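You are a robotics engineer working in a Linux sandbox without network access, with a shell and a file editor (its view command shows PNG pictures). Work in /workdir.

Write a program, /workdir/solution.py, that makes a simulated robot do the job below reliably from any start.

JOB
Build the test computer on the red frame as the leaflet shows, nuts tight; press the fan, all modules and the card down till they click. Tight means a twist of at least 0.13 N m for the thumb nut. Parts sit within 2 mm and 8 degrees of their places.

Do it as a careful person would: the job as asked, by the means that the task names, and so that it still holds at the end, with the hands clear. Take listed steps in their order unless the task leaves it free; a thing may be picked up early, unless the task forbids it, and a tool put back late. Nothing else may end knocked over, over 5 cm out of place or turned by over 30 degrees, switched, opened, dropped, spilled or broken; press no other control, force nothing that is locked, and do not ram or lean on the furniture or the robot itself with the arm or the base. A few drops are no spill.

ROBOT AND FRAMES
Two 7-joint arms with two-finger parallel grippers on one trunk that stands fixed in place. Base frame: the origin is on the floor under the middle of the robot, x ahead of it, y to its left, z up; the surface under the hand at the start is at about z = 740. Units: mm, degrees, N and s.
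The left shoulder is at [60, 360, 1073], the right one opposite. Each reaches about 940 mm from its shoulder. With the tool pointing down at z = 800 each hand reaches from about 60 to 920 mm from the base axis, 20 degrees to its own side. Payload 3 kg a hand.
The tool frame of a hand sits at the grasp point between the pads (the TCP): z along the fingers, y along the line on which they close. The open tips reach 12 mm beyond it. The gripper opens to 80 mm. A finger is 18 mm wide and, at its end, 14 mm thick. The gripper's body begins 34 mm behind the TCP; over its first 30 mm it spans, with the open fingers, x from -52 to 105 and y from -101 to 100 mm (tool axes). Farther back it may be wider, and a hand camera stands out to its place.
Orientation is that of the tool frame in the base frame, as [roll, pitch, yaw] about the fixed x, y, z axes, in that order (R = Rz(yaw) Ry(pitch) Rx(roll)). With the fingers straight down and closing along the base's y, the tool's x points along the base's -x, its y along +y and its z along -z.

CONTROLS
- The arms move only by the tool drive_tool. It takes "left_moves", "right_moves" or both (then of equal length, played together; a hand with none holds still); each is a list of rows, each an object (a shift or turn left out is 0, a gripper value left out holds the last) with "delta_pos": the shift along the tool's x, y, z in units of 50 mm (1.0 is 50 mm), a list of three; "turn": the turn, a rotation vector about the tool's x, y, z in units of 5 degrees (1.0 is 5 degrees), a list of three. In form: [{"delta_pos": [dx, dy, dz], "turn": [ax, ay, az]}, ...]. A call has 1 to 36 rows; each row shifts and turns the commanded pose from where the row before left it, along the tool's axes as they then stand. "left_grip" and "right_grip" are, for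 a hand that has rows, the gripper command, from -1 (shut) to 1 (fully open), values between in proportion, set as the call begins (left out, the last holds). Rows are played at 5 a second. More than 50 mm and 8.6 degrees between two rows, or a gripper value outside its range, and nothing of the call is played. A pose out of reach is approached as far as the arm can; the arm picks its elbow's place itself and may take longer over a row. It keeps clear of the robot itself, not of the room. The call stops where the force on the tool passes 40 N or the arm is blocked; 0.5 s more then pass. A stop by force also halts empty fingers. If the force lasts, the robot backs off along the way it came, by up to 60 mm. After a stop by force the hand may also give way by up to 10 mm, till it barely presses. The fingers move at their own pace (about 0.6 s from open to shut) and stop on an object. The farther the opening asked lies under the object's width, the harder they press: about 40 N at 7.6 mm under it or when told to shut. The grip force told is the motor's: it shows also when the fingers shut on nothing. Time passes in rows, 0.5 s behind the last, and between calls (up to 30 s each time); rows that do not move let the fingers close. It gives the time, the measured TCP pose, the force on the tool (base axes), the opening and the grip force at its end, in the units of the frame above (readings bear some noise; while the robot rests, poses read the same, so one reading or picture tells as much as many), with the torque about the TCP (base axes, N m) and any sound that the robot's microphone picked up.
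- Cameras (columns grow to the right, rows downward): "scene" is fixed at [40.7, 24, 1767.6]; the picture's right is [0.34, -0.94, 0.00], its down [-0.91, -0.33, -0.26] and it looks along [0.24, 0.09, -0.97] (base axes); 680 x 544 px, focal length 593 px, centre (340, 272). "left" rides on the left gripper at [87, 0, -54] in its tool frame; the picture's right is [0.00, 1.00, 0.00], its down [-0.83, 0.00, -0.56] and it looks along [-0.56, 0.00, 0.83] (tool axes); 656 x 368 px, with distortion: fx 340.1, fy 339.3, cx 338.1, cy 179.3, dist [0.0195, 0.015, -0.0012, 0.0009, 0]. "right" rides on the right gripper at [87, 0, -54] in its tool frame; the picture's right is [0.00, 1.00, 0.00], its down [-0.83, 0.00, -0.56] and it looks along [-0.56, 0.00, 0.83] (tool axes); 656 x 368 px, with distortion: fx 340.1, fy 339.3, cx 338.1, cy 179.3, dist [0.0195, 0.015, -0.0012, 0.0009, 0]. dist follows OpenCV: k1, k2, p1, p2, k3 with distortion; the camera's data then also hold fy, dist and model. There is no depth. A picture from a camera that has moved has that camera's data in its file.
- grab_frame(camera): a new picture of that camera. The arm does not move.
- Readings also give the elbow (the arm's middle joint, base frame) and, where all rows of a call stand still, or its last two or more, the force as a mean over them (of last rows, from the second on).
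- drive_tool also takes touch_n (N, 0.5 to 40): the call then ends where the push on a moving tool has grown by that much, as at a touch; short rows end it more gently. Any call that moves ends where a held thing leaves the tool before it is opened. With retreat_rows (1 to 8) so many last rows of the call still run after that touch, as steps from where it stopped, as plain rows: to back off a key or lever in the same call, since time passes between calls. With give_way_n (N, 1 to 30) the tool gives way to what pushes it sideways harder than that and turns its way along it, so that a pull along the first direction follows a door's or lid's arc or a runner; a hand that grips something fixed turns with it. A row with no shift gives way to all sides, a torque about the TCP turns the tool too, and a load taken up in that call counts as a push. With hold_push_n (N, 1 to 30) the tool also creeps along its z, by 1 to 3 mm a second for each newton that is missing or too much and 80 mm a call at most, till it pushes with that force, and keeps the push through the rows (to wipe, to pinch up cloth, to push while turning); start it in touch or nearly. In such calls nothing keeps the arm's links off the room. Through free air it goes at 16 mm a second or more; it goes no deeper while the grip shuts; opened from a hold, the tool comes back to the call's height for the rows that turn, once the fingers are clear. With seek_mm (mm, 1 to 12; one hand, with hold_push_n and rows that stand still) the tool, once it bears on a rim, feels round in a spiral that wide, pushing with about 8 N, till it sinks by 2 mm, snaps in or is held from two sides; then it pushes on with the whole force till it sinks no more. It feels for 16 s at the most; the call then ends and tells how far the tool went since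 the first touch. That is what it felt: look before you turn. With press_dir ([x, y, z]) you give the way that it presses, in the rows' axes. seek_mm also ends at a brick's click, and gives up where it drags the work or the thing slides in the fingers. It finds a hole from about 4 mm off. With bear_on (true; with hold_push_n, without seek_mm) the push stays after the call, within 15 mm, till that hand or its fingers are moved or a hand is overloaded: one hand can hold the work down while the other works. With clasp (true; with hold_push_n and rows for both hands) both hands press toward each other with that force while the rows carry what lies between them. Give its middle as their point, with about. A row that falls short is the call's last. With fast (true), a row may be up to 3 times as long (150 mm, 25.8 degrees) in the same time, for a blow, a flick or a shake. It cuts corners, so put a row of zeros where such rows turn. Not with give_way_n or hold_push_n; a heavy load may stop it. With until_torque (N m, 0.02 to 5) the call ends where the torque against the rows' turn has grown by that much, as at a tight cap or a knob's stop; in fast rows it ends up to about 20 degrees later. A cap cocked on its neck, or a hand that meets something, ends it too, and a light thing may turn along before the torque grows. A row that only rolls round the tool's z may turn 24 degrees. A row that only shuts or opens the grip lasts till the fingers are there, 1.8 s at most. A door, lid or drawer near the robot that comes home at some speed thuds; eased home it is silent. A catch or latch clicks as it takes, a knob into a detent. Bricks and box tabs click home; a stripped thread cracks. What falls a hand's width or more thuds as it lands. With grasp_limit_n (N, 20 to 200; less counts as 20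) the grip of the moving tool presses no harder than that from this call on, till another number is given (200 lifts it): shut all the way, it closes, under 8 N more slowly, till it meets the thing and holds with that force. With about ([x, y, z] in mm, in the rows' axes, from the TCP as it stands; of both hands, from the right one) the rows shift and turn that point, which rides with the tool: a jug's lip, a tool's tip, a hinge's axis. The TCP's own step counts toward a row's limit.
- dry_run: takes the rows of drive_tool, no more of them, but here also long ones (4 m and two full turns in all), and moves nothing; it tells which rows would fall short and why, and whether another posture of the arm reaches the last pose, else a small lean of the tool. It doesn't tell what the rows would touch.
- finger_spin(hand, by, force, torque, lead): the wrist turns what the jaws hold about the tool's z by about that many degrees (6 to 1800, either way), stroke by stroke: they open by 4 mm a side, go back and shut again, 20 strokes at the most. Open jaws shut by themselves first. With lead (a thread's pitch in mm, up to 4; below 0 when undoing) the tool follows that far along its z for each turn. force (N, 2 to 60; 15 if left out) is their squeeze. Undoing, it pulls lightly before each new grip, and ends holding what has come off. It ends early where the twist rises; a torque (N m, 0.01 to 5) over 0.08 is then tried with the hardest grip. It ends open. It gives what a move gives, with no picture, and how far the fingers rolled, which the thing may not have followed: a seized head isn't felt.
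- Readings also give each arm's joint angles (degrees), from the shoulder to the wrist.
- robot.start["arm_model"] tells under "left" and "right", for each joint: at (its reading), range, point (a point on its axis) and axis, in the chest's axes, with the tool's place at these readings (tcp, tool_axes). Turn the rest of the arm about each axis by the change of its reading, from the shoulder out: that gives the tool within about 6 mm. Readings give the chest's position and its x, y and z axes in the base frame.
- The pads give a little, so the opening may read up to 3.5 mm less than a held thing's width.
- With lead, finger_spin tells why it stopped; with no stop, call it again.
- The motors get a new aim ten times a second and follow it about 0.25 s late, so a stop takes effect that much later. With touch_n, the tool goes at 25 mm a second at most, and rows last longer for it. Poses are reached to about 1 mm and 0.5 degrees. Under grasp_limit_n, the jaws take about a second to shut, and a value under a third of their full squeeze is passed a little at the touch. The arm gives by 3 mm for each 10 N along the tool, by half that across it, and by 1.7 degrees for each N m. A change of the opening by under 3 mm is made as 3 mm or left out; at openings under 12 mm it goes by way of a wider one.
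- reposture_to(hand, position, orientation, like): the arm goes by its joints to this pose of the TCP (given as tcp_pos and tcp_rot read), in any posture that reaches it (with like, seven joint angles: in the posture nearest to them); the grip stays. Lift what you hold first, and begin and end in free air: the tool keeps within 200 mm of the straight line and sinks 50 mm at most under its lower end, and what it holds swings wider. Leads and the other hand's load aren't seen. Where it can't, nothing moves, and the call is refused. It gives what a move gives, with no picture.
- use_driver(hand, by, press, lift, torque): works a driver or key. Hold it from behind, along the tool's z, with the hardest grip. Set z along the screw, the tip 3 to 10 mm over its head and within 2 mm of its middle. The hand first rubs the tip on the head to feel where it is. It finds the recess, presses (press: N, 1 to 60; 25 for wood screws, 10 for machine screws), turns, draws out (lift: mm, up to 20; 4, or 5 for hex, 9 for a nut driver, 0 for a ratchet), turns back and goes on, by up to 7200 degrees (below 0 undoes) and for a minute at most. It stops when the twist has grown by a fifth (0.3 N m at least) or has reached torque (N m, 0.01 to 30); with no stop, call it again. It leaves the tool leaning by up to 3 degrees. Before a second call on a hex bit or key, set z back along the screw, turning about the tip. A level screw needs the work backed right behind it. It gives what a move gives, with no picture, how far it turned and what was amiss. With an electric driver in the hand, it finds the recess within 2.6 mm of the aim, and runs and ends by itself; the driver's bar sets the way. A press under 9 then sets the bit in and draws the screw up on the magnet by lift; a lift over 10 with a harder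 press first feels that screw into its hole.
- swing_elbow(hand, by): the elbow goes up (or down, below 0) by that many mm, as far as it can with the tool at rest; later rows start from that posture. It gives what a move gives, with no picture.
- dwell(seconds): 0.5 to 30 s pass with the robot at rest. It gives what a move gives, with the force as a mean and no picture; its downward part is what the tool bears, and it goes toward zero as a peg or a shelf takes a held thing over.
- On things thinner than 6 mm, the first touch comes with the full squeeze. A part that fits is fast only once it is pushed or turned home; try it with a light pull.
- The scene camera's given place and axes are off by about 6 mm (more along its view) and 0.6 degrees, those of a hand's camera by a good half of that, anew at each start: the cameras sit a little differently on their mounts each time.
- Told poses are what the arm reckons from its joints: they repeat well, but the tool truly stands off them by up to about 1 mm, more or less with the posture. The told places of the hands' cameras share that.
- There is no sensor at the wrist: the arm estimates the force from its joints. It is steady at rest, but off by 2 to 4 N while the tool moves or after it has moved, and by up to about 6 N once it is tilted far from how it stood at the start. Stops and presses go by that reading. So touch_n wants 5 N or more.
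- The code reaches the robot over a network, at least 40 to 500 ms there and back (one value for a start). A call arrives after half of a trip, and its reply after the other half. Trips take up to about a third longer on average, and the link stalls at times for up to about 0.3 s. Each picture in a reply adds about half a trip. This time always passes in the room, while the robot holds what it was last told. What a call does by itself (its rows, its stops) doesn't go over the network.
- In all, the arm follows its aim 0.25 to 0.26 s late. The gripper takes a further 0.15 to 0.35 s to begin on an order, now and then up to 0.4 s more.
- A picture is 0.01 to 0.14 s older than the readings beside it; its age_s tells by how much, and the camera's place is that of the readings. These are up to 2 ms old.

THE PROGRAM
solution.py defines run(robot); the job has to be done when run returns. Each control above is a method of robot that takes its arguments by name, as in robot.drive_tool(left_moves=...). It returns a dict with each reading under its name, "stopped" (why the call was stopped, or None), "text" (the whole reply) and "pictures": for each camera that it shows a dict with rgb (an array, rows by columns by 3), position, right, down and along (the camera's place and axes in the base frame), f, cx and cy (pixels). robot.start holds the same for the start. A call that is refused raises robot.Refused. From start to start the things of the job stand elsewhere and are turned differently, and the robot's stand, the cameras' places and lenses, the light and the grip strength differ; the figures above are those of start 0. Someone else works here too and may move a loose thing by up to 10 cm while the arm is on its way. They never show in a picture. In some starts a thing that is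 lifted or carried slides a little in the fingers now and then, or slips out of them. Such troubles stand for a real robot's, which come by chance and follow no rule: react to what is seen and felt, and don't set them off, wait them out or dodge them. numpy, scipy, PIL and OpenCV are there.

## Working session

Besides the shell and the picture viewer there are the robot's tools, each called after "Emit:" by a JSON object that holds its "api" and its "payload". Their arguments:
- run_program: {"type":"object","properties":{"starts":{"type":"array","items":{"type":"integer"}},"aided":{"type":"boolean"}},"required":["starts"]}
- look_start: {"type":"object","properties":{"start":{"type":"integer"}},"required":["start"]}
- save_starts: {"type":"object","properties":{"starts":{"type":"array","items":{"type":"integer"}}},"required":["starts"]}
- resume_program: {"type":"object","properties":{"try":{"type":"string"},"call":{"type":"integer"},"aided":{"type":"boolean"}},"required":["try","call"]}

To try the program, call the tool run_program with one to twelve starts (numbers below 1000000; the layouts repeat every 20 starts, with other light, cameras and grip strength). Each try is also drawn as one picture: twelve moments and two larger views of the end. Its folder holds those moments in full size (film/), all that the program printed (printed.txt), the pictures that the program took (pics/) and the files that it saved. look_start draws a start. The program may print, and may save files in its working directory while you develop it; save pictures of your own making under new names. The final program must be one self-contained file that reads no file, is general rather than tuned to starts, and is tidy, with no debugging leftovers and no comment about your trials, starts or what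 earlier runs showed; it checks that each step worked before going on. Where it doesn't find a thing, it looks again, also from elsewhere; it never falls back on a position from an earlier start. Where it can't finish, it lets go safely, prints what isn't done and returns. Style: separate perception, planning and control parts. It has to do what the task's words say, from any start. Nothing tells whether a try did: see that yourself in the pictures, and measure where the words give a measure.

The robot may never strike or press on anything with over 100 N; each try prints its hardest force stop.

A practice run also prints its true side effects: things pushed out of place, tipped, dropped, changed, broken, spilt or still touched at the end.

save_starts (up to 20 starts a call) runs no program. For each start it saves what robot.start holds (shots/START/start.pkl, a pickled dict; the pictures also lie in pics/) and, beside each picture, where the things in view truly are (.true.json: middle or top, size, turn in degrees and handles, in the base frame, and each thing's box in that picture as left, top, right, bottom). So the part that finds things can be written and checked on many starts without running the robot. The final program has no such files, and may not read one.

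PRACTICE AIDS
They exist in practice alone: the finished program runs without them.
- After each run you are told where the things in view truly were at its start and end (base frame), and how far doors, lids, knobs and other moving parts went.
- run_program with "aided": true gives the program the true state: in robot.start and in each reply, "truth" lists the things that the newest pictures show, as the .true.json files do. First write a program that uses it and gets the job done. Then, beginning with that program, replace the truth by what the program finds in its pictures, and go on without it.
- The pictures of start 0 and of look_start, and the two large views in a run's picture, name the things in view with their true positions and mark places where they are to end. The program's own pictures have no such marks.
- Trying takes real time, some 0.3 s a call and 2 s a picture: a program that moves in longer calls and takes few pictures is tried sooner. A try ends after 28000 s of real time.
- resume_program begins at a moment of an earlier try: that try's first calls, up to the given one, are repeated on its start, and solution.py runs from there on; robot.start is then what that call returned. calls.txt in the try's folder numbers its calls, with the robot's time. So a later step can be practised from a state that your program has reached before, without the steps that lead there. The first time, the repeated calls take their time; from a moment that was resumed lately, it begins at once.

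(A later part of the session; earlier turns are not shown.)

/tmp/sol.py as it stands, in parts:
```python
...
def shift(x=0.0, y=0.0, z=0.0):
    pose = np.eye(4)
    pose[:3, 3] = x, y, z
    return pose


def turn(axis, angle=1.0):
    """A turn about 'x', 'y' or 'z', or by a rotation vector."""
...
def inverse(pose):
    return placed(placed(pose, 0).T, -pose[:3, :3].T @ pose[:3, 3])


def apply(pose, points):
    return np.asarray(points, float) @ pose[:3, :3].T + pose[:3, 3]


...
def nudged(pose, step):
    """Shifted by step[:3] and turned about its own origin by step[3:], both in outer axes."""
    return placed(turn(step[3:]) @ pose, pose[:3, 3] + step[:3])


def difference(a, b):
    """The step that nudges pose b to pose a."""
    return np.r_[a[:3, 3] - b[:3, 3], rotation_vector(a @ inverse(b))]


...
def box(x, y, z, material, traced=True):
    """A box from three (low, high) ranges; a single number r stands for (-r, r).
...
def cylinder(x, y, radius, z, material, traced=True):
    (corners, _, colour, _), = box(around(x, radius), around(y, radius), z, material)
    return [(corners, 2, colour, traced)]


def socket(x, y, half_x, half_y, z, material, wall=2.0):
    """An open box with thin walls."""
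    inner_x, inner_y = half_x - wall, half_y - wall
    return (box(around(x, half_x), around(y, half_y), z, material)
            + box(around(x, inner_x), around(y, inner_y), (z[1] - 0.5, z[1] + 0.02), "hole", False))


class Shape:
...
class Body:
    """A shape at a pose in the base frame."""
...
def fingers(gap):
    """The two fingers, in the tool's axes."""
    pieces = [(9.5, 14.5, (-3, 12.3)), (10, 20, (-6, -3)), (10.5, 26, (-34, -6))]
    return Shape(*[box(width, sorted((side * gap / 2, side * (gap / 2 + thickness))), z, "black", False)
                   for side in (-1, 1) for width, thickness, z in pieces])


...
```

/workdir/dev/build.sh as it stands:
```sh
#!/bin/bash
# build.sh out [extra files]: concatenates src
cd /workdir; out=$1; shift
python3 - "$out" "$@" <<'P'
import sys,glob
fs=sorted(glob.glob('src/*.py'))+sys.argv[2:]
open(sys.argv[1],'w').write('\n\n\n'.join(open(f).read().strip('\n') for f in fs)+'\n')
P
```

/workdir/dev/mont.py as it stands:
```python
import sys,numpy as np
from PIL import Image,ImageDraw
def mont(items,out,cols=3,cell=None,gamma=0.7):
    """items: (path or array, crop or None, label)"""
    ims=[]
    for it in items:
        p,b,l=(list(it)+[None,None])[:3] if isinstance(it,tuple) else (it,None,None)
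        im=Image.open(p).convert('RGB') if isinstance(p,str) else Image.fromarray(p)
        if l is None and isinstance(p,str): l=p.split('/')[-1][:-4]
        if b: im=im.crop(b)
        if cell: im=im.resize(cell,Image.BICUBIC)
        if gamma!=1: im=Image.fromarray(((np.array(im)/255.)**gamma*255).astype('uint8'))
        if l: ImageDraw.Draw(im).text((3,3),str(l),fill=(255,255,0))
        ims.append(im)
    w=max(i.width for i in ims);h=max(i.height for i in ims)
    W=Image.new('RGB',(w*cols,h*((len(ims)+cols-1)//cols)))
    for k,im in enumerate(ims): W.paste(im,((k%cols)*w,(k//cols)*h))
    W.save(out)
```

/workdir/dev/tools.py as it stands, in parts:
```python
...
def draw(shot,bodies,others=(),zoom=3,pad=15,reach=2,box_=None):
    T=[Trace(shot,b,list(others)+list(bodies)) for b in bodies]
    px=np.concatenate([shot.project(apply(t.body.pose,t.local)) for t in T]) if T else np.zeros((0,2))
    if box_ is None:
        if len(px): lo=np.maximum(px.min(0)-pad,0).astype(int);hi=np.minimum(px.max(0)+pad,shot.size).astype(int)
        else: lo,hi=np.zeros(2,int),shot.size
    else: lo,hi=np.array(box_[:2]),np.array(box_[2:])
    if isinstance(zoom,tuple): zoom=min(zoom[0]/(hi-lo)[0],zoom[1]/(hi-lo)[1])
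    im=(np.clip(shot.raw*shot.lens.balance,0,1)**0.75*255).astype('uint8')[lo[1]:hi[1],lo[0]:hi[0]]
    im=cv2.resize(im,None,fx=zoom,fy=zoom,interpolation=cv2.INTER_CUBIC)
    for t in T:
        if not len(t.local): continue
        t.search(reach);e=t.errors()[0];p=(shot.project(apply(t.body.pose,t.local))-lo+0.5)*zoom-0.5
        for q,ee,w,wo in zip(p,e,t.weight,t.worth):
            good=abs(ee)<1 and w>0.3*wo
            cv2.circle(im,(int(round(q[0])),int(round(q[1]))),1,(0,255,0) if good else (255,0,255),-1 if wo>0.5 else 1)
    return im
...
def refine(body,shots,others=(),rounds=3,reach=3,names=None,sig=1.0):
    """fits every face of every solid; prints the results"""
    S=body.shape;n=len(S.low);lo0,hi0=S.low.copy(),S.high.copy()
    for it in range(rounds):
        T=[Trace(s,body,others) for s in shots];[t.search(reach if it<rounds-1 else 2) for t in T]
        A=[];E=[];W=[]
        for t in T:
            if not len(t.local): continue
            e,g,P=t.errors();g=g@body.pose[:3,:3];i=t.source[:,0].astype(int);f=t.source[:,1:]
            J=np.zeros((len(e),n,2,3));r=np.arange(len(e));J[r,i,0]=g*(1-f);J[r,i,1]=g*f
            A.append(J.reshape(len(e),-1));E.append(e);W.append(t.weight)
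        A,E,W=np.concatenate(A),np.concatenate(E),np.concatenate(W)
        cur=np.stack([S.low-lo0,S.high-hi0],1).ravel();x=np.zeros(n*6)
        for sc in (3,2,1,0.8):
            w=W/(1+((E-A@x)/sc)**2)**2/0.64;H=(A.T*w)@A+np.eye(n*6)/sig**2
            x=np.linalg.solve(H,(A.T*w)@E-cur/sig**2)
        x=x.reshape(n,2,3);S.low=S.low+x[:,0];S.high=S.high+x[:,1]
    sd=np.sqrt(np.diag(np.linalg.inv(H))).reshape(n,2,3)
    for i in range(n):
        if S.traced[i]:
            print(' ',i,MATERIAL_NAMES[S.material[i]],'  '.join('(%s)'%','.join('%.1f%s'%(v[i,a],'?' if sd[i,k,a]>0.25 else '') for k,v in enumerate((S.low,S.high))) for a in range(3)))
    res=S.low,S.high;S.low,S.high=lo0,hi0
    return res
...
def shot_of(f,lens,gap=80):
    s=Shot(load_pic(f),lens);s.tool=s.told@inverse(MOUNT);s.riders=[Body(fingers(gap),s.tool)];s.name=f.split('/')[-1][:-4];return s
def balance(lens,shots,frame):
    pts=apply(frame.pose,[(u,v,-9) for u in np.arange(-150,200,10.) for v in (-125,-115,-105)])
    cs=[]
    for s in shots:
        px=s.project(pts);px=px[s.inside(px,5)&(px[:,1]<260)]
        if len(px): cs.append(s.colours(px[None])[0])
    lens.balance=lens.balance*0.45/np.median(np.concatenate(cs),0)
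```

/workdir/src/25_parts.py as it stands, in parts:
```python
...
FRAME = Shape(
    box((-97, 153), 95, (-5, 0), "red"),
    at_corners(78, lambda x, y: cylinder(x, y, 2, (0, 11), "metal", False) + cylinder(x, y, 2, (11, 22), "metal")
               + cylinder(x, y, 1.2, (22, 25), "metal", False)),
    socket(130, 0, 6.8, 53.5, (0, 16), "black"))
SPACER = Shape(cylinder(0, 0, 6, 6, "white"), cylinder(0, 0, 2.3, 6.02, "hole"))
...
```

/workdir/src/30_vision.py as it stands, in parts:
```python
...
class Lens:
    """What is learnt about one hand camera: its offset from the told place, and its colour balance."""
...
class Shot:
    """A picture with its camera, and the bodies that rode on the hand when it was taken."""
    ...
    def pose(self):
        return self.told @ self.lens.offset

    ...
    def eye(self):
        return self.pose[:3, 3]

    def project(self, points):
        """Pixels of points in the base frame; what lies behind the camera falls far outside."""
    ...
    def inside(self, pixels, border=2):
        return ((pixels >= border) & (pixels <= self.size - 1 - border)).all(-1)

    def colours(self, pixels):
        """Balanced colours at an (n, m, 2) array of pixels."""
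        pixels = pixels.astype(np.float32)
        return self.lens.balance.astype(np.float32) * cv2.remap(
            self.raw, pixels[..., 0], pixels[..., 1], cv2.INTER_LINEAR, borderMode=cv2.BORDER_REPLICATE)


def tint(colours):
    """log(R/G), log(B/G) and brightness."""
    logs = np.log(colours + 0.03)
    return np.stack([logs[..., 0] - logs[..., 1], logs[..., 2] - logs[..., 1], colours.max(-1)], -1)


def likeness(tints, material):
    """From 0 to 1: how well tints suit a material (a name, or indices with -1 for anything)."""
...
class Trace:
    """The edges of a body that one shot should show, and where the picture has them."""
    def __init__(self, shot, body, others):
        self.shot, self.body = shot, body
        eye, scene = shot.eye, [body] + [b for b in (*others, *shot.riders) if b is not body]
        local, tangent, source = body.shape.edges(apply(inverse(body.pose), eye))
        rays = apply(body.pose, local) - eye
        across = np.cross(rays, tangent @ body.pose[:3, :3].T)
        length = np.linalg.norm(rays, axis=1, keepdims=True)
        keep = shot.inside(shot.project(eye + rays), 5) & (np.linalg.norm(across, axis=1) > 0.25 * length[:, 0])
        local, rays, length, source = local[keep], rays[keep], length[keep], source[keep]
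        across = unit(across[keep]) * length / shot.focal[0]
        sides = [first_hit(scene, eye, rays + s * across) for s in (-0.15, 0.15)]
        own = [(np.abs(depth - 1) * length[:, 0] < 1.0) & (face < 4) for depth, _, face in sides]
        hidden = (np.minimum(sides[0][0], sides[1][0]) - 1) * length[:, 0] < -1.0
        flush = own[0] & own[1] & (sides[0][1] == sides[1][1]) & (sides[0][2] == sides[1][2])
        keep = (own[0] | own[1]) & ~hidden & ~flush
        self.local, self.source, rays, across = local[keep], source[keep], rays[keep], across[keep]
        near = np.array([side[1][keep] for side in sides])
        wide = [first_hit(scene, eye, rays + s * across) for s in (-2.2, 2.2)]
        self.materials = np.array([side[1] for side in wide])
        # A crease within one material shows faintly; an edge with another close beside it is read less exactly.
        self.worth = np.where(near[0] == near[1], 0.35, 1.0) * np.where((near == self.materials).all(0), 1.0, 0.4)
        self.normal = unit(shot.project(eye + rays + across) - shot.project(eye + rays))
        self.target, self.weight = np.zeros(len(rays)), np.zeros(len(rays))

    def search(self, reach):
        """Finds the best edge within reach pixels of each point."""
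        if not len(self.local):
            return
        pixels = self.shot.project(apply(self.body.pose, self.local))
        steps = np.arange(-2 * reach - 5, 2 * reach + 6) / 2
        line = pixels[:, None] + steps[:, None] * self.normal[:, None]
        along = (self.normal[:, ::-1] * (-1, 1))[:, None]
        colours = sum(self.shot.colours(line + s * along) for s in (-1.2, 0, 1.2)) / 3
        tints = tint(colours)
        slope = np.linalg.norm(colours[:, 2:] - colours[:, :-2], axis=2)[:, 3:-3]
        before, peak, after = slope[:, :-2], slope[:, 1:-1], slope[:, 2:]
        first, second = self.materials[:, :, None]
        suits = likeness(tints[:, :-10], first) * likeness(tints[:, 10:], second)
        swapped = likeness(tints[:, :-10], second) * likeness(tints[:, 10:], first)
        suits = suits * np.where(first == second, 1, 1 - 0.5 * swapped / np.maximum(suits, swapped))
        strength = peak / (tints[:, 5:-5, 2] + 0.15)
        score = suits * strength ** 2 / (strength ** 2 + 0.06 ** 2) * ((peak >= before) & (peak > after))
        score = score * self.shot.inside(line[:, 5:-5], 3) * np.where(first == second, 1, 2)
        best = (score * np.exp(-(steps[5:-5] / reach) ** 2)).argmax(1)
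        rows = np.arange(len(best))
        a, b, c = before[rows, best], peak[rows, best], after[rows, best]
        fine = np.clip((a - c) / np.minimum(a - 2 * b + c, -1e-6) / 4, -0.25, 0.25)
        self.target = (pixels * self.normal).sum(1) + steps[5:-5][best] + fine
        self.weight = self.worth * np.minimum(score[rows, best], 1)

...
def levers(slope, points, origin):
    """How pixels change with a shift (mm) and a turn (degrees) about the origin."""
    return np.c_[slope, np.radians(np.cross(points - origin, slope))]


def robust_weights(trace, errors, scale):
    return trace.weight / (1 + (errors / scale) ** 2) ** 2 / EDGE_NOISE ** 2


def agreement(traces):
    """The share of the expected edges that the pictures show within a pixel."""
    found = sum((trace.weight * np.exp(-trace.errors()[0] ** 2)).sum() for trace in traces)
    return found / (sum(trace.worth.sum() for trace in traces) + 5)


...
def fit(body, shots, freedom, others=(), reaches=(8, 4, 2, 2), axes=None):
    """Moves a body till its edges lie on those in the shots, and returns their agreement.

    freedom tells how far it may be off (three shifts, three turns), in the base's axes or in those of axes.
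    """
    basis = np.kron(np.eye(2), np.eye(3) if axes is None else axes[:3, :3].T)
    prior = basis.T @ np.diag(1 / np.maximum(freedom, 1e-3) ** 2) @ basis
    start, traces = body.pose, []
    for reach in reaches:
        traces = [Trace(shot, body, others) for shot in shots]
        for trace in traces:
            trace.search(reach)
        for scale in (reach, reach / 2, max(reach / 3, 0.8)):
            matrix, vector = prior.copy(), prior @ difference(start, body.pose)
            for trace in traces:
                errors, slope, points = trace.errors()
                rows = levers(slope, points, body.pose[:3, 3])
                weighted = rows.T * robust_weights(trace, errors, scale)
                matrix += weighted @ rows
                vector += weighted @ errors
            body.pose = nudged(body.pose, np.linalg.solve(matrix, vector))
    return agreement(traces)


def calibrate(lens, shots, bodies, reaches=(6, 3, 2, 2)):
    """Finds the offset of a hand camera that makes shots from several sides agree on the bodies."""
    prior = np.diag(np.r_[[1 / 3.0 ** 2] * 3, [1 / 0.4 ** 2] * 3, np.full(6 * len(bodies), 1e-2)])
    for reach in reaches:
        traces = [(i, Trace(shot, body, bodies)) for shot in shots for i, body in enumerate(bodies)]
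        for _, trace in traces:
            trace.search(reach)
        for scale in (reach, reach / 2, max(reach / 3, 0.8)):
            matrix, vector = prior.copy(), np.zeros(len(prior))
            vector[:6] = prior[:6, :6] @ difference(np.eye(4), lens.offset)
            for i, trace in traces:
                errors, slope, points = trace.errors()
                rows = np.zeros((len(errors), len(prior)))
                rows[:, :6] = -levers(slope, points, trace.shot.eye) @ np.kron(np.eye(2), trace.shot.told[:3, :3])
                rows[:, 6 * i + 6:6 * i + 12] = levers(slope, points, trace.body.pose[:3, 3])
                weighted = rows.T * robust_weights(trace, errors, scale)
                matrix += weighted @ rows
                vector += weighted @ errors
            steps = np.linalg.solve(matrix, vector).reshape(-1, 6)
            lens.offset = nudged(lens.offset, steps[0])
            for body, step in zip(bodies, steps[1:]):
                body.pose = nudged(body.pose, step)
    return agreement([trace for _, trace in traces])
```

View /tmp/m_011_start17.png

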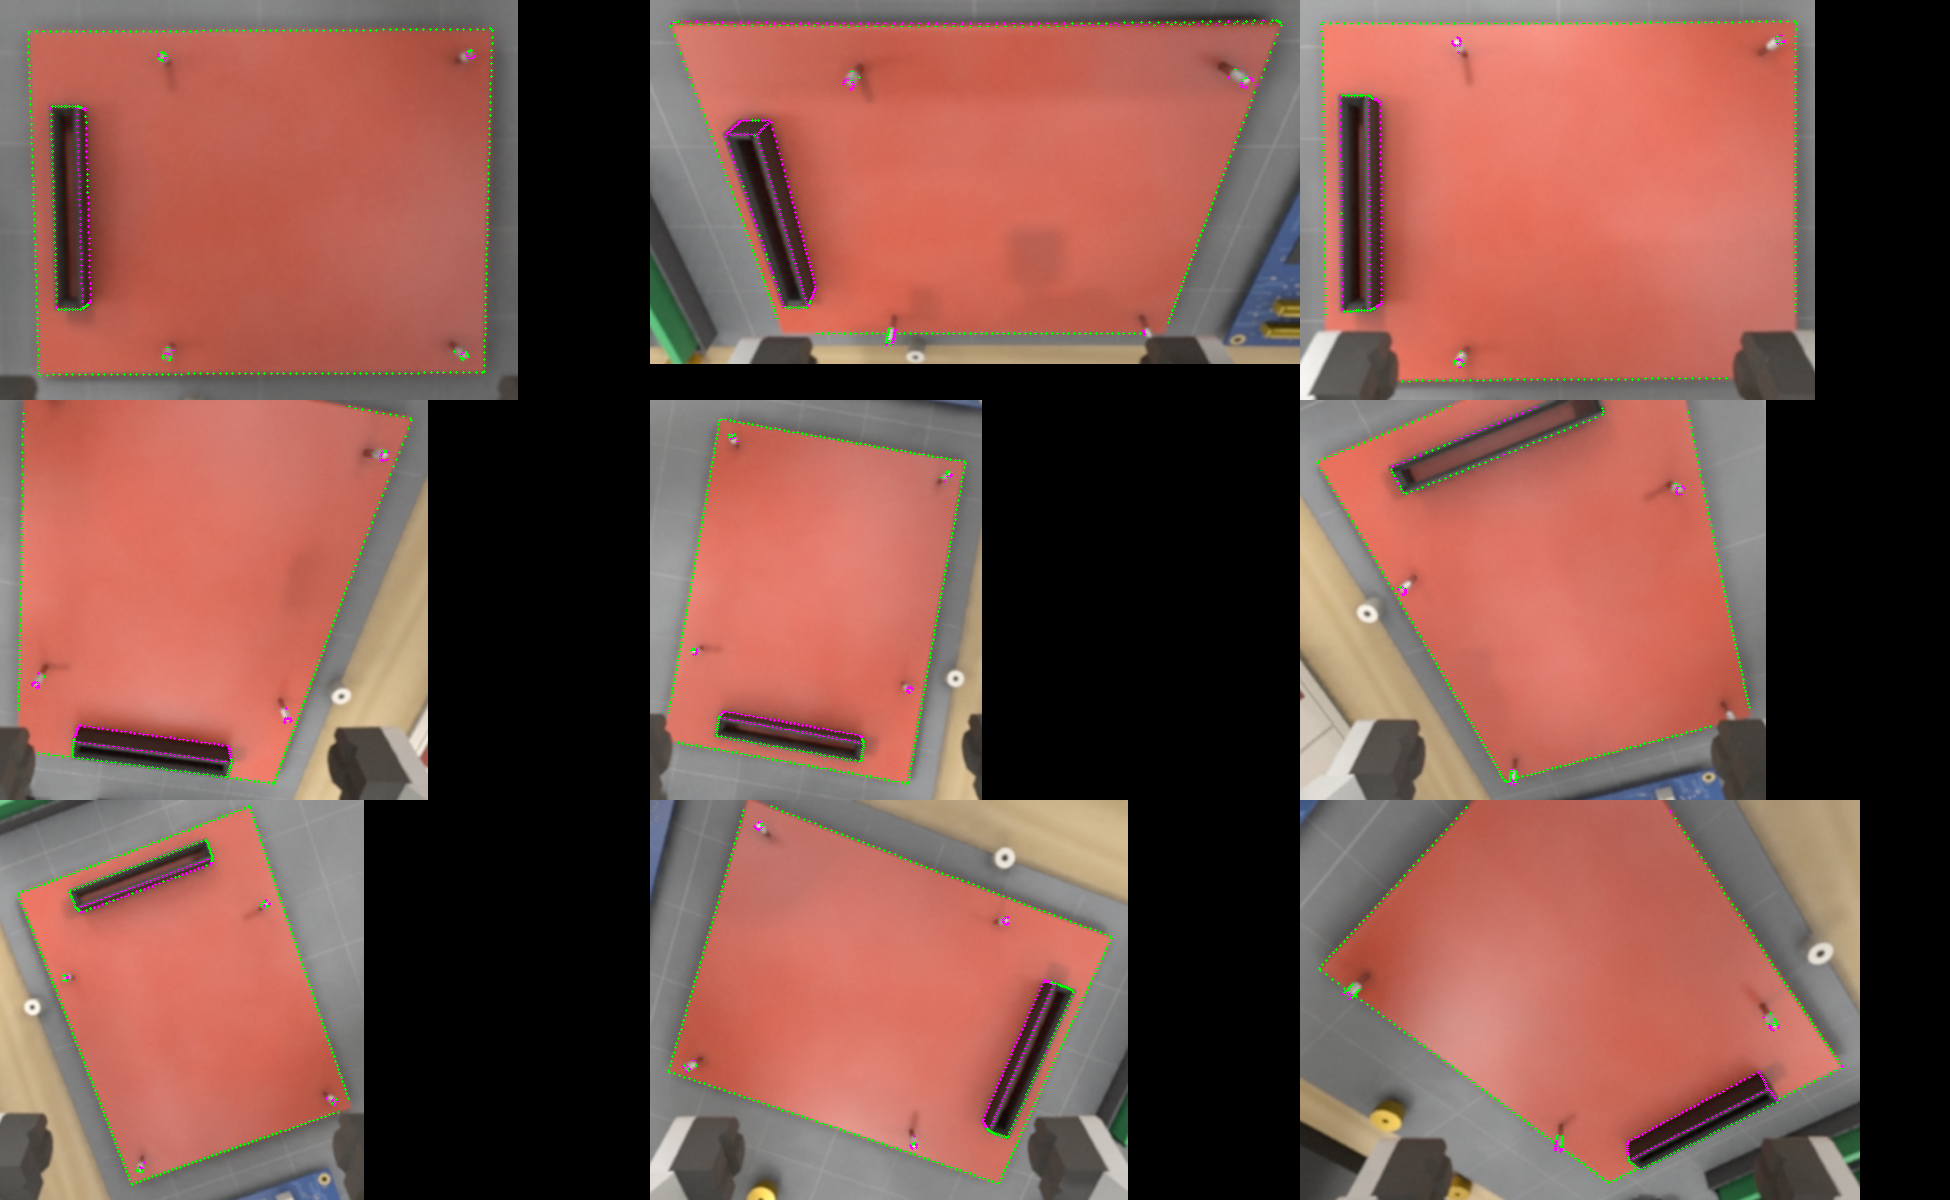

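```bash
cd /workdir && python3 - <<'P'
import re
p='src/25_parts.py';s=open(p).read()
s=s.replace('''    box((-97, 153), 95, (-5, 0), "red"),
''','''    box((-97, 153), 95, (-0.02, 0), "red"), box((-97, 153), 95, (-5, -0.02), "hole", False),
''').replace('socket(130, 0, 6.8, 53.5, (0, 16), "black"))','socket(130, 0, 7.4, 54, (0, 15.7), "black"))')
s=s.replace('cylinder(x, y, 2, (11, 22), "metal")\n               + cylinder(x, y, 1.2, (22, 25), "metal", False)','cylinder(x, y, 1.7, (11, 21.5), "metal")')
open(p,'w').write(s)
p='src/30_vision.py';s=open(p).read()
s=s.replace('''def calibrate(lens, shots, bodies, reaches=(6, 3, 2, 2)):''','''def calibrate(lens, shots, bodies, reaches=(6, 3, 2, 2), zfix=None):''')
s=s.replace('''            for i, trace in traces:
''','''            if zfix: matrix[8,8]+=1e4; vector[8]+=1e4*(zfix-bodies[0].pose[2,3])
            for i, trace in traces:
''')
open(p,'w').write(s)
P
cat >> dev/tools.py <<'P'
def mount_of(start,side):
    s=pickle.load(open(f'/workdir/shots/{start}/start.pkl','rb'))
    T=shift(*s[side+'_tcp_pos']);T[:3,:3]=Rotation.from_euler('xyz',s[side+'_tcp_rot'],degrees=True).as_matrix()
    return inverse(T)@Shot(s['pictures'][side],Lens()).told
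def run_shots(run,side,start,gap=80,first=1):
    L=Lens();M=mount_of(start,side);S=[shot_of(f,L) for f in sorted(glob.glob(f'/workdir/runs/{run}/pics/*_{side}.png'))[first:]]
    for s in S: s.tool=s.told@inverse(M);s.riders=[Body(fingers(gap),s.tool)]
    return L,S
P
cat > /tmp/t1.py <<'P'
import sys;sys.path.insert(0,'dev')
from tools import *
ims=[]
def tips(gap):
    g=gap/2
    return Shape(*[box((8.98,9),sorted((s*(g+a),s*(g+b))),(-3,12),m) for s in(-1,1) for a,b,m in ((0,9.3,'black'),(9.3,14,'white'))])
for run,st,c in (('011_start6',6,(526,28,757)),('011_start17',17,(426,78,757))):
  for side in ('left','right'):
    L,S=run_shots(run,side,st)
    F=Body(FRAME,shift(*c)@turn('z',-90));balance(L,S,F)
    a=calibrate(L,S,[F],(8,4,2,2),zfix=757)
    print(run,side,difference(L.offset,np.eye(4)),difference(F.pose,shift(*c)@turn('z',-90)),'%.2f'%a, mount_of(st,side)[:3,3])
    for s in S:
        G=Body(FRAME,F.pose);a=fit(G,[s],np.array([3,3,3,1,1,1.]),reaches=(3,2));print('      ',s.name,difference(G.pose,F.pose),'%.2f'%a)
    # rectify onto plane x=9 in tool frame
    ys,zs=np.meshgrid(np.arange(-62,62,0.08),np.arange(16,-10,-0.08))
    P=np.stack([np.full_like(ys,9),ys,zs],-1)
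    im=np.mean([s.colours(s.project(apply(s.tool,P))) for s in S],0)
    im=(np.clip(im,0,1)**0.6*255).astype('uint8').copy()
    for y in (40,49,54):
        for sg in (1,-1): im[::6,int((sg*y+62)/0.08)]=(255,255,0)
    for z in (12,-3): im[int((16-z)/0.08),::6]=(255,255,0)
    ims.append(np.concatenate([im[:,:400],im[:,-400:]],1))
mont(ims,'/tmp/m1.png',cols=2,gamma=1)
P
python3 /tmp/t1.py
```

```text
011_start6 left [ 2.44  0.17 -1.81 -0.07  0.26 -0.46] [-0.81 -0.47 -0.    0.01 -0.04  0.01] 0.81 [ 87.5  -0.4 -53.2]
       004_left [-0.    0.05 -0.32 -0.12  0.04 -0.02] 0.87
       006_left [ 0.48 -0.2   0.27  0.14  0.02  0.08] 0.75
       009_left [-0.02  0.07  0.02  0.06  0.14  0.01] 0.84
       011_left [ 0.02 -0.31 -0.19  0.02  0.05 -0.01] 0.77
       013_left [-0.01  0.04 -0.15 -0.02  0.08  0.01] 0.87
       016_left [ 0.11 -0.14  0.04  0.02  0.1   0.03] 0.91
       018_left [ 0.14  0.04  0.09 -0.02  0.16  0.01] 0.86
       021_left [-0.21 -0.17 -0.12  0.04 -0.    0.02] 0.83
       023_left [ 0.27  0.19  0.15  0.03 -0.08 -0.07] 0.77
011_start6 right [ 0.78 -1.12 -3.13 -0.27  0.16 -0.02] [ 0.47 -0.02  0.01  0.11 -0.06 -0.01] 0.80 [ 85.9   0.2 -53.9]
       028_right [-0.06  0.12 -0.48 -0.21  0.06 -0.05] 0.87
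       031_right [ 0.06  0.03  0.24  0.01 -0.06  0.02] 0.74
       033_right [ 0.07  0.04 -0.07 -0.05  0.12 -0.01] 0.78
       036_right [ 0.15 -0.21  0.27  0.13  0.13  0.03] 0.88
       038_right [ 0.06  0.03 -0.2   0.04  0.21  0.02] 0.86
       041_right [ 0.09  0.25 -0.16 -0.28  0.1  -0.07] 0.79
       043_right [-0.01  0.33 -0.31 -0.21  0.13 -0.01] 0.87
       046_right [ 0.18 -0.14 -0.17 -0.04  0.11  0.03] 0.78
       048_right [-0.26  0.02 -0.11  0.15  0.04 -0.09] 0.82
011_start17 left [-2.44 -0.6  -4.65 -0.19  0.1  -0.3 ] [ 0.87  0.33  0.01  0.06 -0.11  0.52] 0.79 [ 85.5   0.6 -53.5]
       003_left [-0.02  0.07 -0.08  0.02  0.12 -0.01] 0.86
       006_left [ 0.25 -0.01  0.01 -0.01 -0.05  0.04] 0.74
       008_left [-0.15 -0.21  0.1   0.2   0.07 -0.01] 0.82
       011_left [ 0.32  0.12 -0.11 -0.2   0.16 -0.02] 0.77
       013_left [-0.29  0.33 -0.21 -0.18  0.14 -0.02] 0.86
       016_left [ 0.18  0.02  0.38  0.12  0.07 -0.02] 0.92
       018_left [ 0.15 -0.09  0.2   0.15  0.25 -0.  ] 0.87
       021_left [ 0.1  -0.07 -0.25 -0.07  0.19  0.01] 0.83
       023_left [ 0.13 -0.29 -0.21 -0.02  0.25 -0.12] 0.76
011_start17 right [-1.33 -1.55  1.77 -0.23  0.14 -0.45] [-1.43 -0.25  0.01  0.05  0.02  0.33] 0.74 [ 87.2  -0.4 -54. ]
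       028_right [ 0.05  0.03 -0.33  0.05  0.21 -0.05] 0.85
       031_right [-0.28 -0.14  0.36 -0.06 -0.25  0.05] 0.72
       033_right [-0.   -0.02 -0.02  0.04  0.18  0.  ] 0.78
       035_right [ 0.19 -0.01  0.05  0.18  0.28  0.07] 0.87
       038_right [ 0.25 -0.1  -0.43 -0.    0.3  -0.03] 0.84
       041_right [ 0.34  0.12 -0.18 -0.13 -0.04 -0.05] 0.78
       043_right [-0.29  0.13 -0.6  -0.12  0.05  0.01] 0.85
       046_right [ 0.16  0.16 -0.17 -0.2   0.02  0.04] 0.77
       048_right [-0.05  0.09  0.53  0.19  0.04 -0.09] 0.76
```

View /tmp/m1.png

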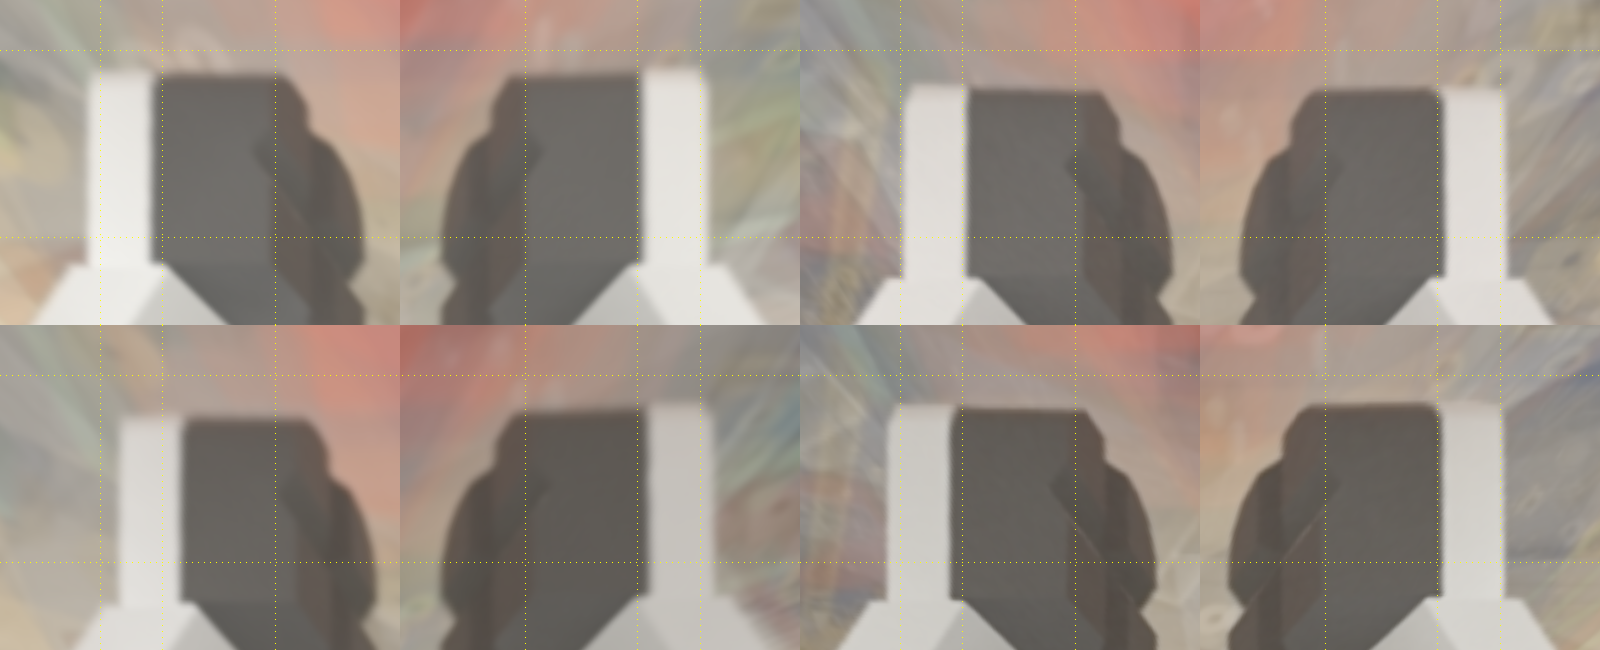

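```bash
cd /workdir && cat > src/27_hand.py <<'P'
# The hand, in the tool's axes.
WIDEST = 80.0


def on_both_fingers(gap, pieces):
    return [solid for side in (-1, 1) for x, across, *rest in pieces
            for solid in box(x, sorted(side * (gap / 2 + y) for y in across), *rest)]


def fingers(gap):
    return Shape(on_both_fingers(gap, [(9.5, (0, 14.5), (-4, 11), "black", False),
                                       (10, (0, 20), (-8, -4), "black", False),
                                       (10.5, (0, 26), (-34, -8), "black", False)]))


# The sides of the open fingertips that the hand's camera sees.
FINGER_FACES = Shape(on_both_fingers(WIDEST, [
    ((8.98, 9), (1.5, 9.2), (-4, 9.3), "black", True), ((8.98, 9), (9.2, 14.3), (-4, 9.3), "white", True),
    ((8.98, 9), (-2, 1.5), (-7, 9.3), "black", False), ((8.98, 9), (1.5, 9.2), (-7, -4), "black", False),
    ((8.98, 9), (9.2, 14.3), (-7, -4), "white", False)]))
P
python3 - <<'P'
p='/workdir/src/30_vision.py';s=open(p).read()
s=s[:s.index('def calibrate(')]
s+='''def calibrate(lens, shots, level):
    """Finds a hand camera's offset from the open fingers and from a level body that several shots show."""
    prior = np.diag(1 / np.array([3, 3, 3, 0.4, 0.4, 0.4, 10, 10, 10, 0.01, 0.01, 10]) ** 2)
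    for reach in (14, 8, 4, 2, 2):
        traces = [Trace(shot, level, shot.riders) for shot in shots]
        traces += [Trace(shot, Body(FINGER_FACES, shot.tool), []) for shot in shots]
        for trace in traces:
            trace.search(reach)
        for scale in (reach, reach / 2, max(reach / 3, 0.8)):
            matrix, vector = prior.copy(), np.zeros(12)
            vector[:6] = prior[:6, :6] @ difference(np.eye(4), lens.offset)
            for trace in traces:
                errors, slope, points = trace.errors()
                rows = np.c_[-levers(slope, points, trace.shot.eye) @ np.kron(np.eye(2), trace.shot.told[:3, :3]),
                             levers(slope, points, level.pose[:3, 3]) * (trace.body is level)]
                weighted = rows.T * robust_weights(trace, errors, scale) * (1 if trace.body is level else 4)
                matrix += weighted @ rows
                vector += weighted @ errors
            step = np.linalg.solve(matrix, vector)
            lens.offset, level.pose = nudged(lens.offset, step[:6]), nudged(level.pose, step[6:])
    return agreement(traces[:len(shots)]), agreement(traces[len(shots):])
'''
s=s.replace("eye, scene = shot.eye, [body] + [b for b in (*others, *shot.riders) if b is not body]","eye, scene = shot.eye, [body] + [other for other in others if other is not body]")
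s=s.replace("traces = [Trace(shot, body, others) for shot in shots]","traces = [Trace(shot, body, [*others, *shot.riders]) for shot in shots]")
open(p,'w').write(s)
p='/workdir/dev/tools.py';s=open(p).read()
s=s.replace("Trace(shot,b,list(others)+list(bodies))","Trace(shot,b,list(others)+list(bodies)+shot.riders)").replace("Trace(s,body,others) for s","Trace(s,body,list(others)+s.riders) for s")
open(p,'w').write(s)
P
cat > /tmp/t1.py <<'P'
import sys;sys.path.insert(0,'dev')
from tools import *
for run,st,c in (('011_start6',6,(526,28,757)),('011_start17',17,(426,78,757))):
  for side in ('left','right'):
    L,S=run_shots(run,side,st)
    for sub in (range(9),(0,1,3,6),(1,2,4,5),(0,3,5),(0,3),(0,),(2,)):
        L.offset=np.eye(4)
        F=Body(FRAME,shift(*c)@turn('z',-90));balance(L,S,F)
        a=calibrate(L,[S[i] for i in sub],F)
        M=mount_of(st,side);d=difference(M@L.offset@inverse(M),np.eye(4))
        print(run,side,d,difference(F.pose,shift(*c)@turn('z',-90)),'%.2f %.2f'%a,sub)
        if len(sub)==9:
            D=[]
            for s in S:
                G=Body(FRAME,F.pose);a=fit(G,[s],np.array([3,3,3,1,1,1.]),reaches=(3,2));D.append(difference(G.pose,F.pose))
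            print('     sd',np.std(D,0))
P
python3 /tmp/t1.py
```

```text
011_start6 left [ 0.02  3.49 -1.98  0.07  0.13 -0.42] [-0.7  -0.46 -0.01  0.01  0.01 -0.07] 0.79 0.88 range(0, 9)
     sd [0.29 0.24 0.23 0.18 0.16 0.04]
011_start6 left [ 0.04  3.48 -2.    0.08  0.11 -0.45] [-0.61 -0.51  0.22  0.05  0.09 -0.05] 0.77 0.83 (0, 1, 3, 6)
011_start6 left [ 0.03  3.49 -1.97  0.06  0.14 -0.43] [-0.65 -0.31  0.09 -0.02  0.11 -0.05] 0.79 0.90 (1, 2, 4, 5)
011_start6 left [ 0.04  3.48 -2.    0.06  0.1  -0.44] [-0.66 -0.39 -0.05 -0.03  0.02 -0.07] 0.83 0.85 (0, 3, 5)
011_start6 left [ 0.05  3.5  -2.02  0.1   0.1  -0.4 ] [-0.7  -0.84 -0.1   0.06  0.04 -0.11] 0.82 0.83 (0, 3)
011_start6 left [ 0.09  3.46 -2.11  0.06 -0.02 -0.5 ] [-0.16 -0.41 -0.26 -0.01  0.   -0.02] 0.87 0.88 (0,)
011_start6 left [ 0.06  3.52 -2.04  0.13 -0.12 -0.38] [ 0.16 -0.51 -0.19 -0.03  0.01 -0.07] 0.83 0.91 (2,)
011_start6 right [ 2.56  0.6  -2.11 -0.21 -0.33 -0.22] [ 0.42  0.02 -0.11  0.1  -0.08  0.05] 0.79 0.84 range(0, 9)
     sd [0.15 0.17 0.22 0.16 0.13 0.04]
011_start6 right [ 2.57  0.6  -2.1  -0.22 -0.35 -0.23] [ 0.5  -0.01 -0.04  0.18 -0.14  0.05] 0.81 0.82 (0, 1, 3, 6)
011_start6 right [ 2.54  0.61 -2.1  -0.2  -0.28 -0.22] [ 0.26  0.03 -0.14  0.06 -0.1   0.07] 0.78 0.82 (1, 2, 4, 5)
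011_start6 right [ 2.54  0.59 -2.09 -0.23 -0.33 -0.23] [ 0.49  0.04 -0.09  0.13  0.01  0.05] 0.81 0.81 (0, 3, 5)
011_start6 right [ 2.58  0.59 -2.11 -0.21 -0.38 -0.24] [ 0.63 -0.01 -0.03  0.23  0.01  0.07] 0.85 0.81 (0, 3)
011_start6 right [ 2.55  0.62 -2.18 -0.17 -0.19 -0.23] [-0.23  0.06 -0.49  0.01  0.01  0.02] 0.87 0.79 (0,)
011_start6 right [ 2.55  0.7  -2.13 -0.09 -0.26 -0.07] [ 0.27 -0.44 -0.22  0.    0.01 -0.04] 0.79 0.83 (2,)
011_start17 left [ 3.06 -2.76 -3.62 -0.19 -0.24 -0.07] [ 1.01  0.28  0.06  0.13 -0.13  0.19] 0.78 0.53 range(0, 9)
     sd [0.21 0.2  0.25 0.22 0.14 0.05]
011_start17 left [ 2.91 -2.61 -3.44 -0.15 -0.23 -0.  ] [ 1.21  0.26 -0.11  0.13 -0.01  0.16] 0.79 0.51 (0, 1, 3, 6)
011_start17 left [ 0.05 -0.65 -1.1   0.07  0.21  0.22] [ 0.9   1.62 -3.17 -0.16  0.14  0.03] 0.68 0.44 (1, 2, 4, 5)
011_start17 left [ 2.54 -2.3  -3.   -0.15 -0.27  0.22] [ 1.47  0.08 -0.71 -0.05 -0.03 -0.06] 0.73 0.47 (0, 3, 5)
011_start17 left [-1.11  0.38  0.11  0.51  0.06  1.04] [ 1.84 -2.11 -5.18 -0.02  0.07 -0.6 ] 0.73 0.37 (0, 3)
011_start17 left [-1.5   0.45  0.82 -0.53 -0.21  0.47] [ 2.99  4.05 -6.3   0.03  0.   -0.48] 0.86 0.43 (0,)
011_start17 left [-2.89  0.95  0.24  0.56 -0.11 -0.77] [ 2.67  2.47 -6.52  0.03  0.01  1.17] 0.80 0.41 (2,)
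011_start17 right [-0.66 -0.3   2.26  0.15 -0.08 -0.17] [-1.38 -0.21 -0.34  0.02  0.05  0.11] 0.70 0.82 range(0, 9)
     sd [0.3  0.14 0.4  0.07 0.19 0.05]
011_start17 right [-0.67 -0.3   2.29  0.1  -0.05 -0.19] [-1.53  0.01 -0.48  0.04  0.06  0.08] 0.75 0.80 (0, 1, 3, 6)
011_start17 right [-0.69 -0.26  2.28  0.2  -0.11 -0.09] [-1.05 -0.51 -0.29  0.06 -0.03  0.04] 0.72 0.81 (1, 2, 4, 5)
011_start17 right [-0.67 -0.27  2.26  0.22 -0.1  -0.12] [-1.13 -0.45 -0.43  0.03  0.06  0.05] 0.75 0.82 (0, 3, 5)
011_start17 right [-0.68 -0.32  2.29  0.08 -0.05 -0.24] [-1.66  0.09 -0.66  0.06  0.09  0.12] 0.84 0.81 (0, 3)
011_start17 right [-0.69 -0.31  2.28  0.11 -0.36 -0.24] [-0.21  0.   -1.07  0.02  0.02  0.08] 0.84 0.78 (0,)
011_start17 right [-0.69 -0.28  2.24  0.15 -0.41 -0.15] [-0.38 -0.19 -0.8   0.01  0.01  0.1 ] 0.79 0.80 (2,)
```

```bash
cd /workdir && python3 - <<'P'
p='/workdir/src/30_vision.py';s=open(p).read()
s=s.replace('''    def search(self, reach):
        """Finds the best edge within reach pixels of each point."""
        if not len(self.local):
            return
''','''    def sweep(self, reach):
        """Finds the one shift in the picture that suits all edges best, and tells how well (0 to 1)."""
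        if not len(self.local):
            return 0.0
        pixels = self.shot.project(apply(self.body.pose, self.local))
        steps = np.arange(-(reach // 1.5), reach // 1.5 + 1) * 1.5
        shifts = np.stack(np.meshgrid(steps, steps), -1).reshape(-1, 2)
        shifts = shifts[np.linalg.norm(shifts, axis=1) <= reach]
        few = slice(None, None, len(pixels) // 120 + 1)
        places = pixels[few, None] + shifts
        sides = [self.shot.colours(places + s * self.normal[few, None]) for s in (-2.0, 2.0)]
        tints = [tint(side) for side in sides]
        strength = np.linalg.norm(sides[0] - sides[1], axis=2) / ((tints[0] + tints[1])[..., 2] / 2 + 0.15)
        first, second = self.materials[:, few, None]
        score = likeness(tints[0], first) * likeness(tints[1], second) * strength ** 2 / (strength ** 2 + 0.15 ** 2)
        total = self.worth[few] @ (score * self.shot.inside(places)) / (self.worth[few].sum() + 3)
        best = (total * (1 - 0.15 * (shifts ** 2).sum(1) / reach ** 2)).argmax()
        self.target, self.weight = ((pixels + shifts[best]) * self.normal).sum(1), self.worth * total[best]
        return float(total[best])

    def search(self, reach):
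        """Finds the best edge within reach pixels of each point; over a long reach they all go together."""
        if reach > 8 or not len(self.local):
            self.sweep(reach)
            return
''')
s=s.replace("for reach in (14, 8, 4, 2, 2):","for reach in (30, 6, 3, 2, 2):")
s=s.replace("traces += [Trace(shot, Body(FINGER_FACES, shot.tool), []) for shot in shots]","traces += [Trace(shot, Body(face, shot.tool), []) for shot in shots for face in FINGER_FACES]")
open(p,'w').write(s)
P
cat > src/27_hand.py <<'P'
# The hand, in the tool's axes.
WIDEST = 80.0


def on_finger(side, gap, pieces):
    return [solid for x, across, *rest in pieces
            for solid in box(x, sorted(side * (gap / 2 + y) for y in across), *rest)]


def fingers(gap):
    return Shape(*[on_finger(side, gap, [(9.5, (0, 14.5), (-4, 11), "black", False),
                                         (10, (0, 20), (-8, -4), "black", False),
                                         (10.5, (0, 26), (-34, -8), "black", False)]) for side in (-1, 1)])


# The sides of the open fingertips that the hand's camera sees.
FINGER_FACES = [Shape(on_finger(side, WIDEST, [
    ((8.98, 9), (1.5, 9.2), (-4, 9.3), "black", True), ((8.98, 9), (9.2, 14.3), (-4, 9.3), "white", True),
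    ((8.98, 9), (-2, 1.5), (-7, 9.3), "black", False), ((8.98, 9), (1.5, 9.2), (-7, -4), "black", False),
    ((8.98, 9), (9.2, 14.3), (-7, -4), "white", False)])) for side in (-1, 1)]
P
sed -i 's/for sub in (range(9),.*/for sub in (range(9),(0,3,5),(0,3),(2,)):/' /tmp/t1.py; python3 /tmp/t1.py
```

```text
011_start6 left [ 0.02  3.49 -1.99  0.07  0.13 -0.41] [-0.7  -0.46 -0.01  0.    0.01 -0.07] 0.79 0.88 range(0, 9)
     sd [0.29 0.23 0.23 0.17 0.16 0.04]
011_start6 left [ 0.04  3.48 -2.    0.06  0.1  -0.44] [-0.67 -0.4  -0.05 -0.02  0.   -0.07] 0.83 0.85 (0, 3, 5)
011_start6 left [ 0.05  3.5  -2.02  0.1   0.1  -0.4 ] [-0.69 -0.8  -0.12  0.03  0.03 -0.12] 0.82 0.83 (0, 3)
011_start6 left [ 0.07  3.51 -2.05  0.11 -0.13 -0.39] [ 0.19 -0.46 -0.18 -0.    0.01 -0.06] 0.83 0.91 (2,)
011_start6 right [ 2.56  0.61 -2.11 -0.21 -0.33 -0.22] [ 0.42  0.   -0.1   0.12 -0.08  0.05] 0.79 0.84 range(0, 9)
     sd [0.14 0.18 0.22 0.16 0.13 0.04]
011_start6 right [ 2.55  0.59 -2.09 -0.23 -0.33 -0.23] [ 0.48  0.06 -0.1   0.12 -0.01  0.04] 0.81 0.81 (0, 3, 5)
011_start6 right [ 2.58  0.6  -2.12 -0.21 -0.38 -0.23] [ 0.62  0.   -0.05  0.19 -0.02  0.05] 0.85 0.81 (0, 3)
011_start6 right [ 2.55  0.69 -2.14 -0.1  -0.27 -0.09] [ 0.29 -0.39 -0.21  0.01  0.01 -0.03] 0.79 0.83 (2,)
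011_start17 left [ 3.68 -3.22 -4.13 -0.28 -0.33 -0.16] [ 0.99  0.26  0.7   0.14 -0.15  0.22] 0.77 0.85 range(0, 9)
     sd [0.23 0.31 0.3  0.32 0.21 0.07]
011_start17 left [ 3.69 -3.2  -4.12 -0.27 -0.34 -0.11] [ 1.21  0.17  0.94  0.25 -0.02  0.19] 0.80 0.84 (0, 3, 5)
011_start17 left [ 3.69 -3.19 -4.12 -0.21 -0.27 -0.12] [ 0.81  0.32  0.49  0.01 -0.05  0.25] 0.80 0.85 (0, 3)
011_start17 left [ 3.74 -2.99 -4.21  0.08 -0.1   0.24] [ 0.24 -1.34  0.85 -0.01  0.01  0.06] 0.82 0.89 (2,)
011_start17 right [-0.67 -0.29  2.26  0.15 -0.07 -0.17] [-1.37 -0.19 -0.36 -0.    0.07  0.11] 0.70 0.82 range(0, 9)
     sd [0.3  0.15 0.39 0.07 0.19 0.05]
011_start17 right [-0.67 -0.27  2.26  0.22 -0.09 -0.13] [-1.15 -0.43 -0.45  0.02  0.04  0.05] 0.75 0.81 (0, 3, 5)
011_start17 right [-0.69 -0.32  2.29  0.09 -0.05 -0.25] [-1.67  0.1  -0.67  0.05  0.07  0.13] 0.84 0.81 (0, 3)
011_start17 right [-0.69 -0.3   2.25  0.11 -0.39 -0.21] [-0.48  0.04 -0.82  0.    0.01  0.12] 0.78 0.80 (2,)
```

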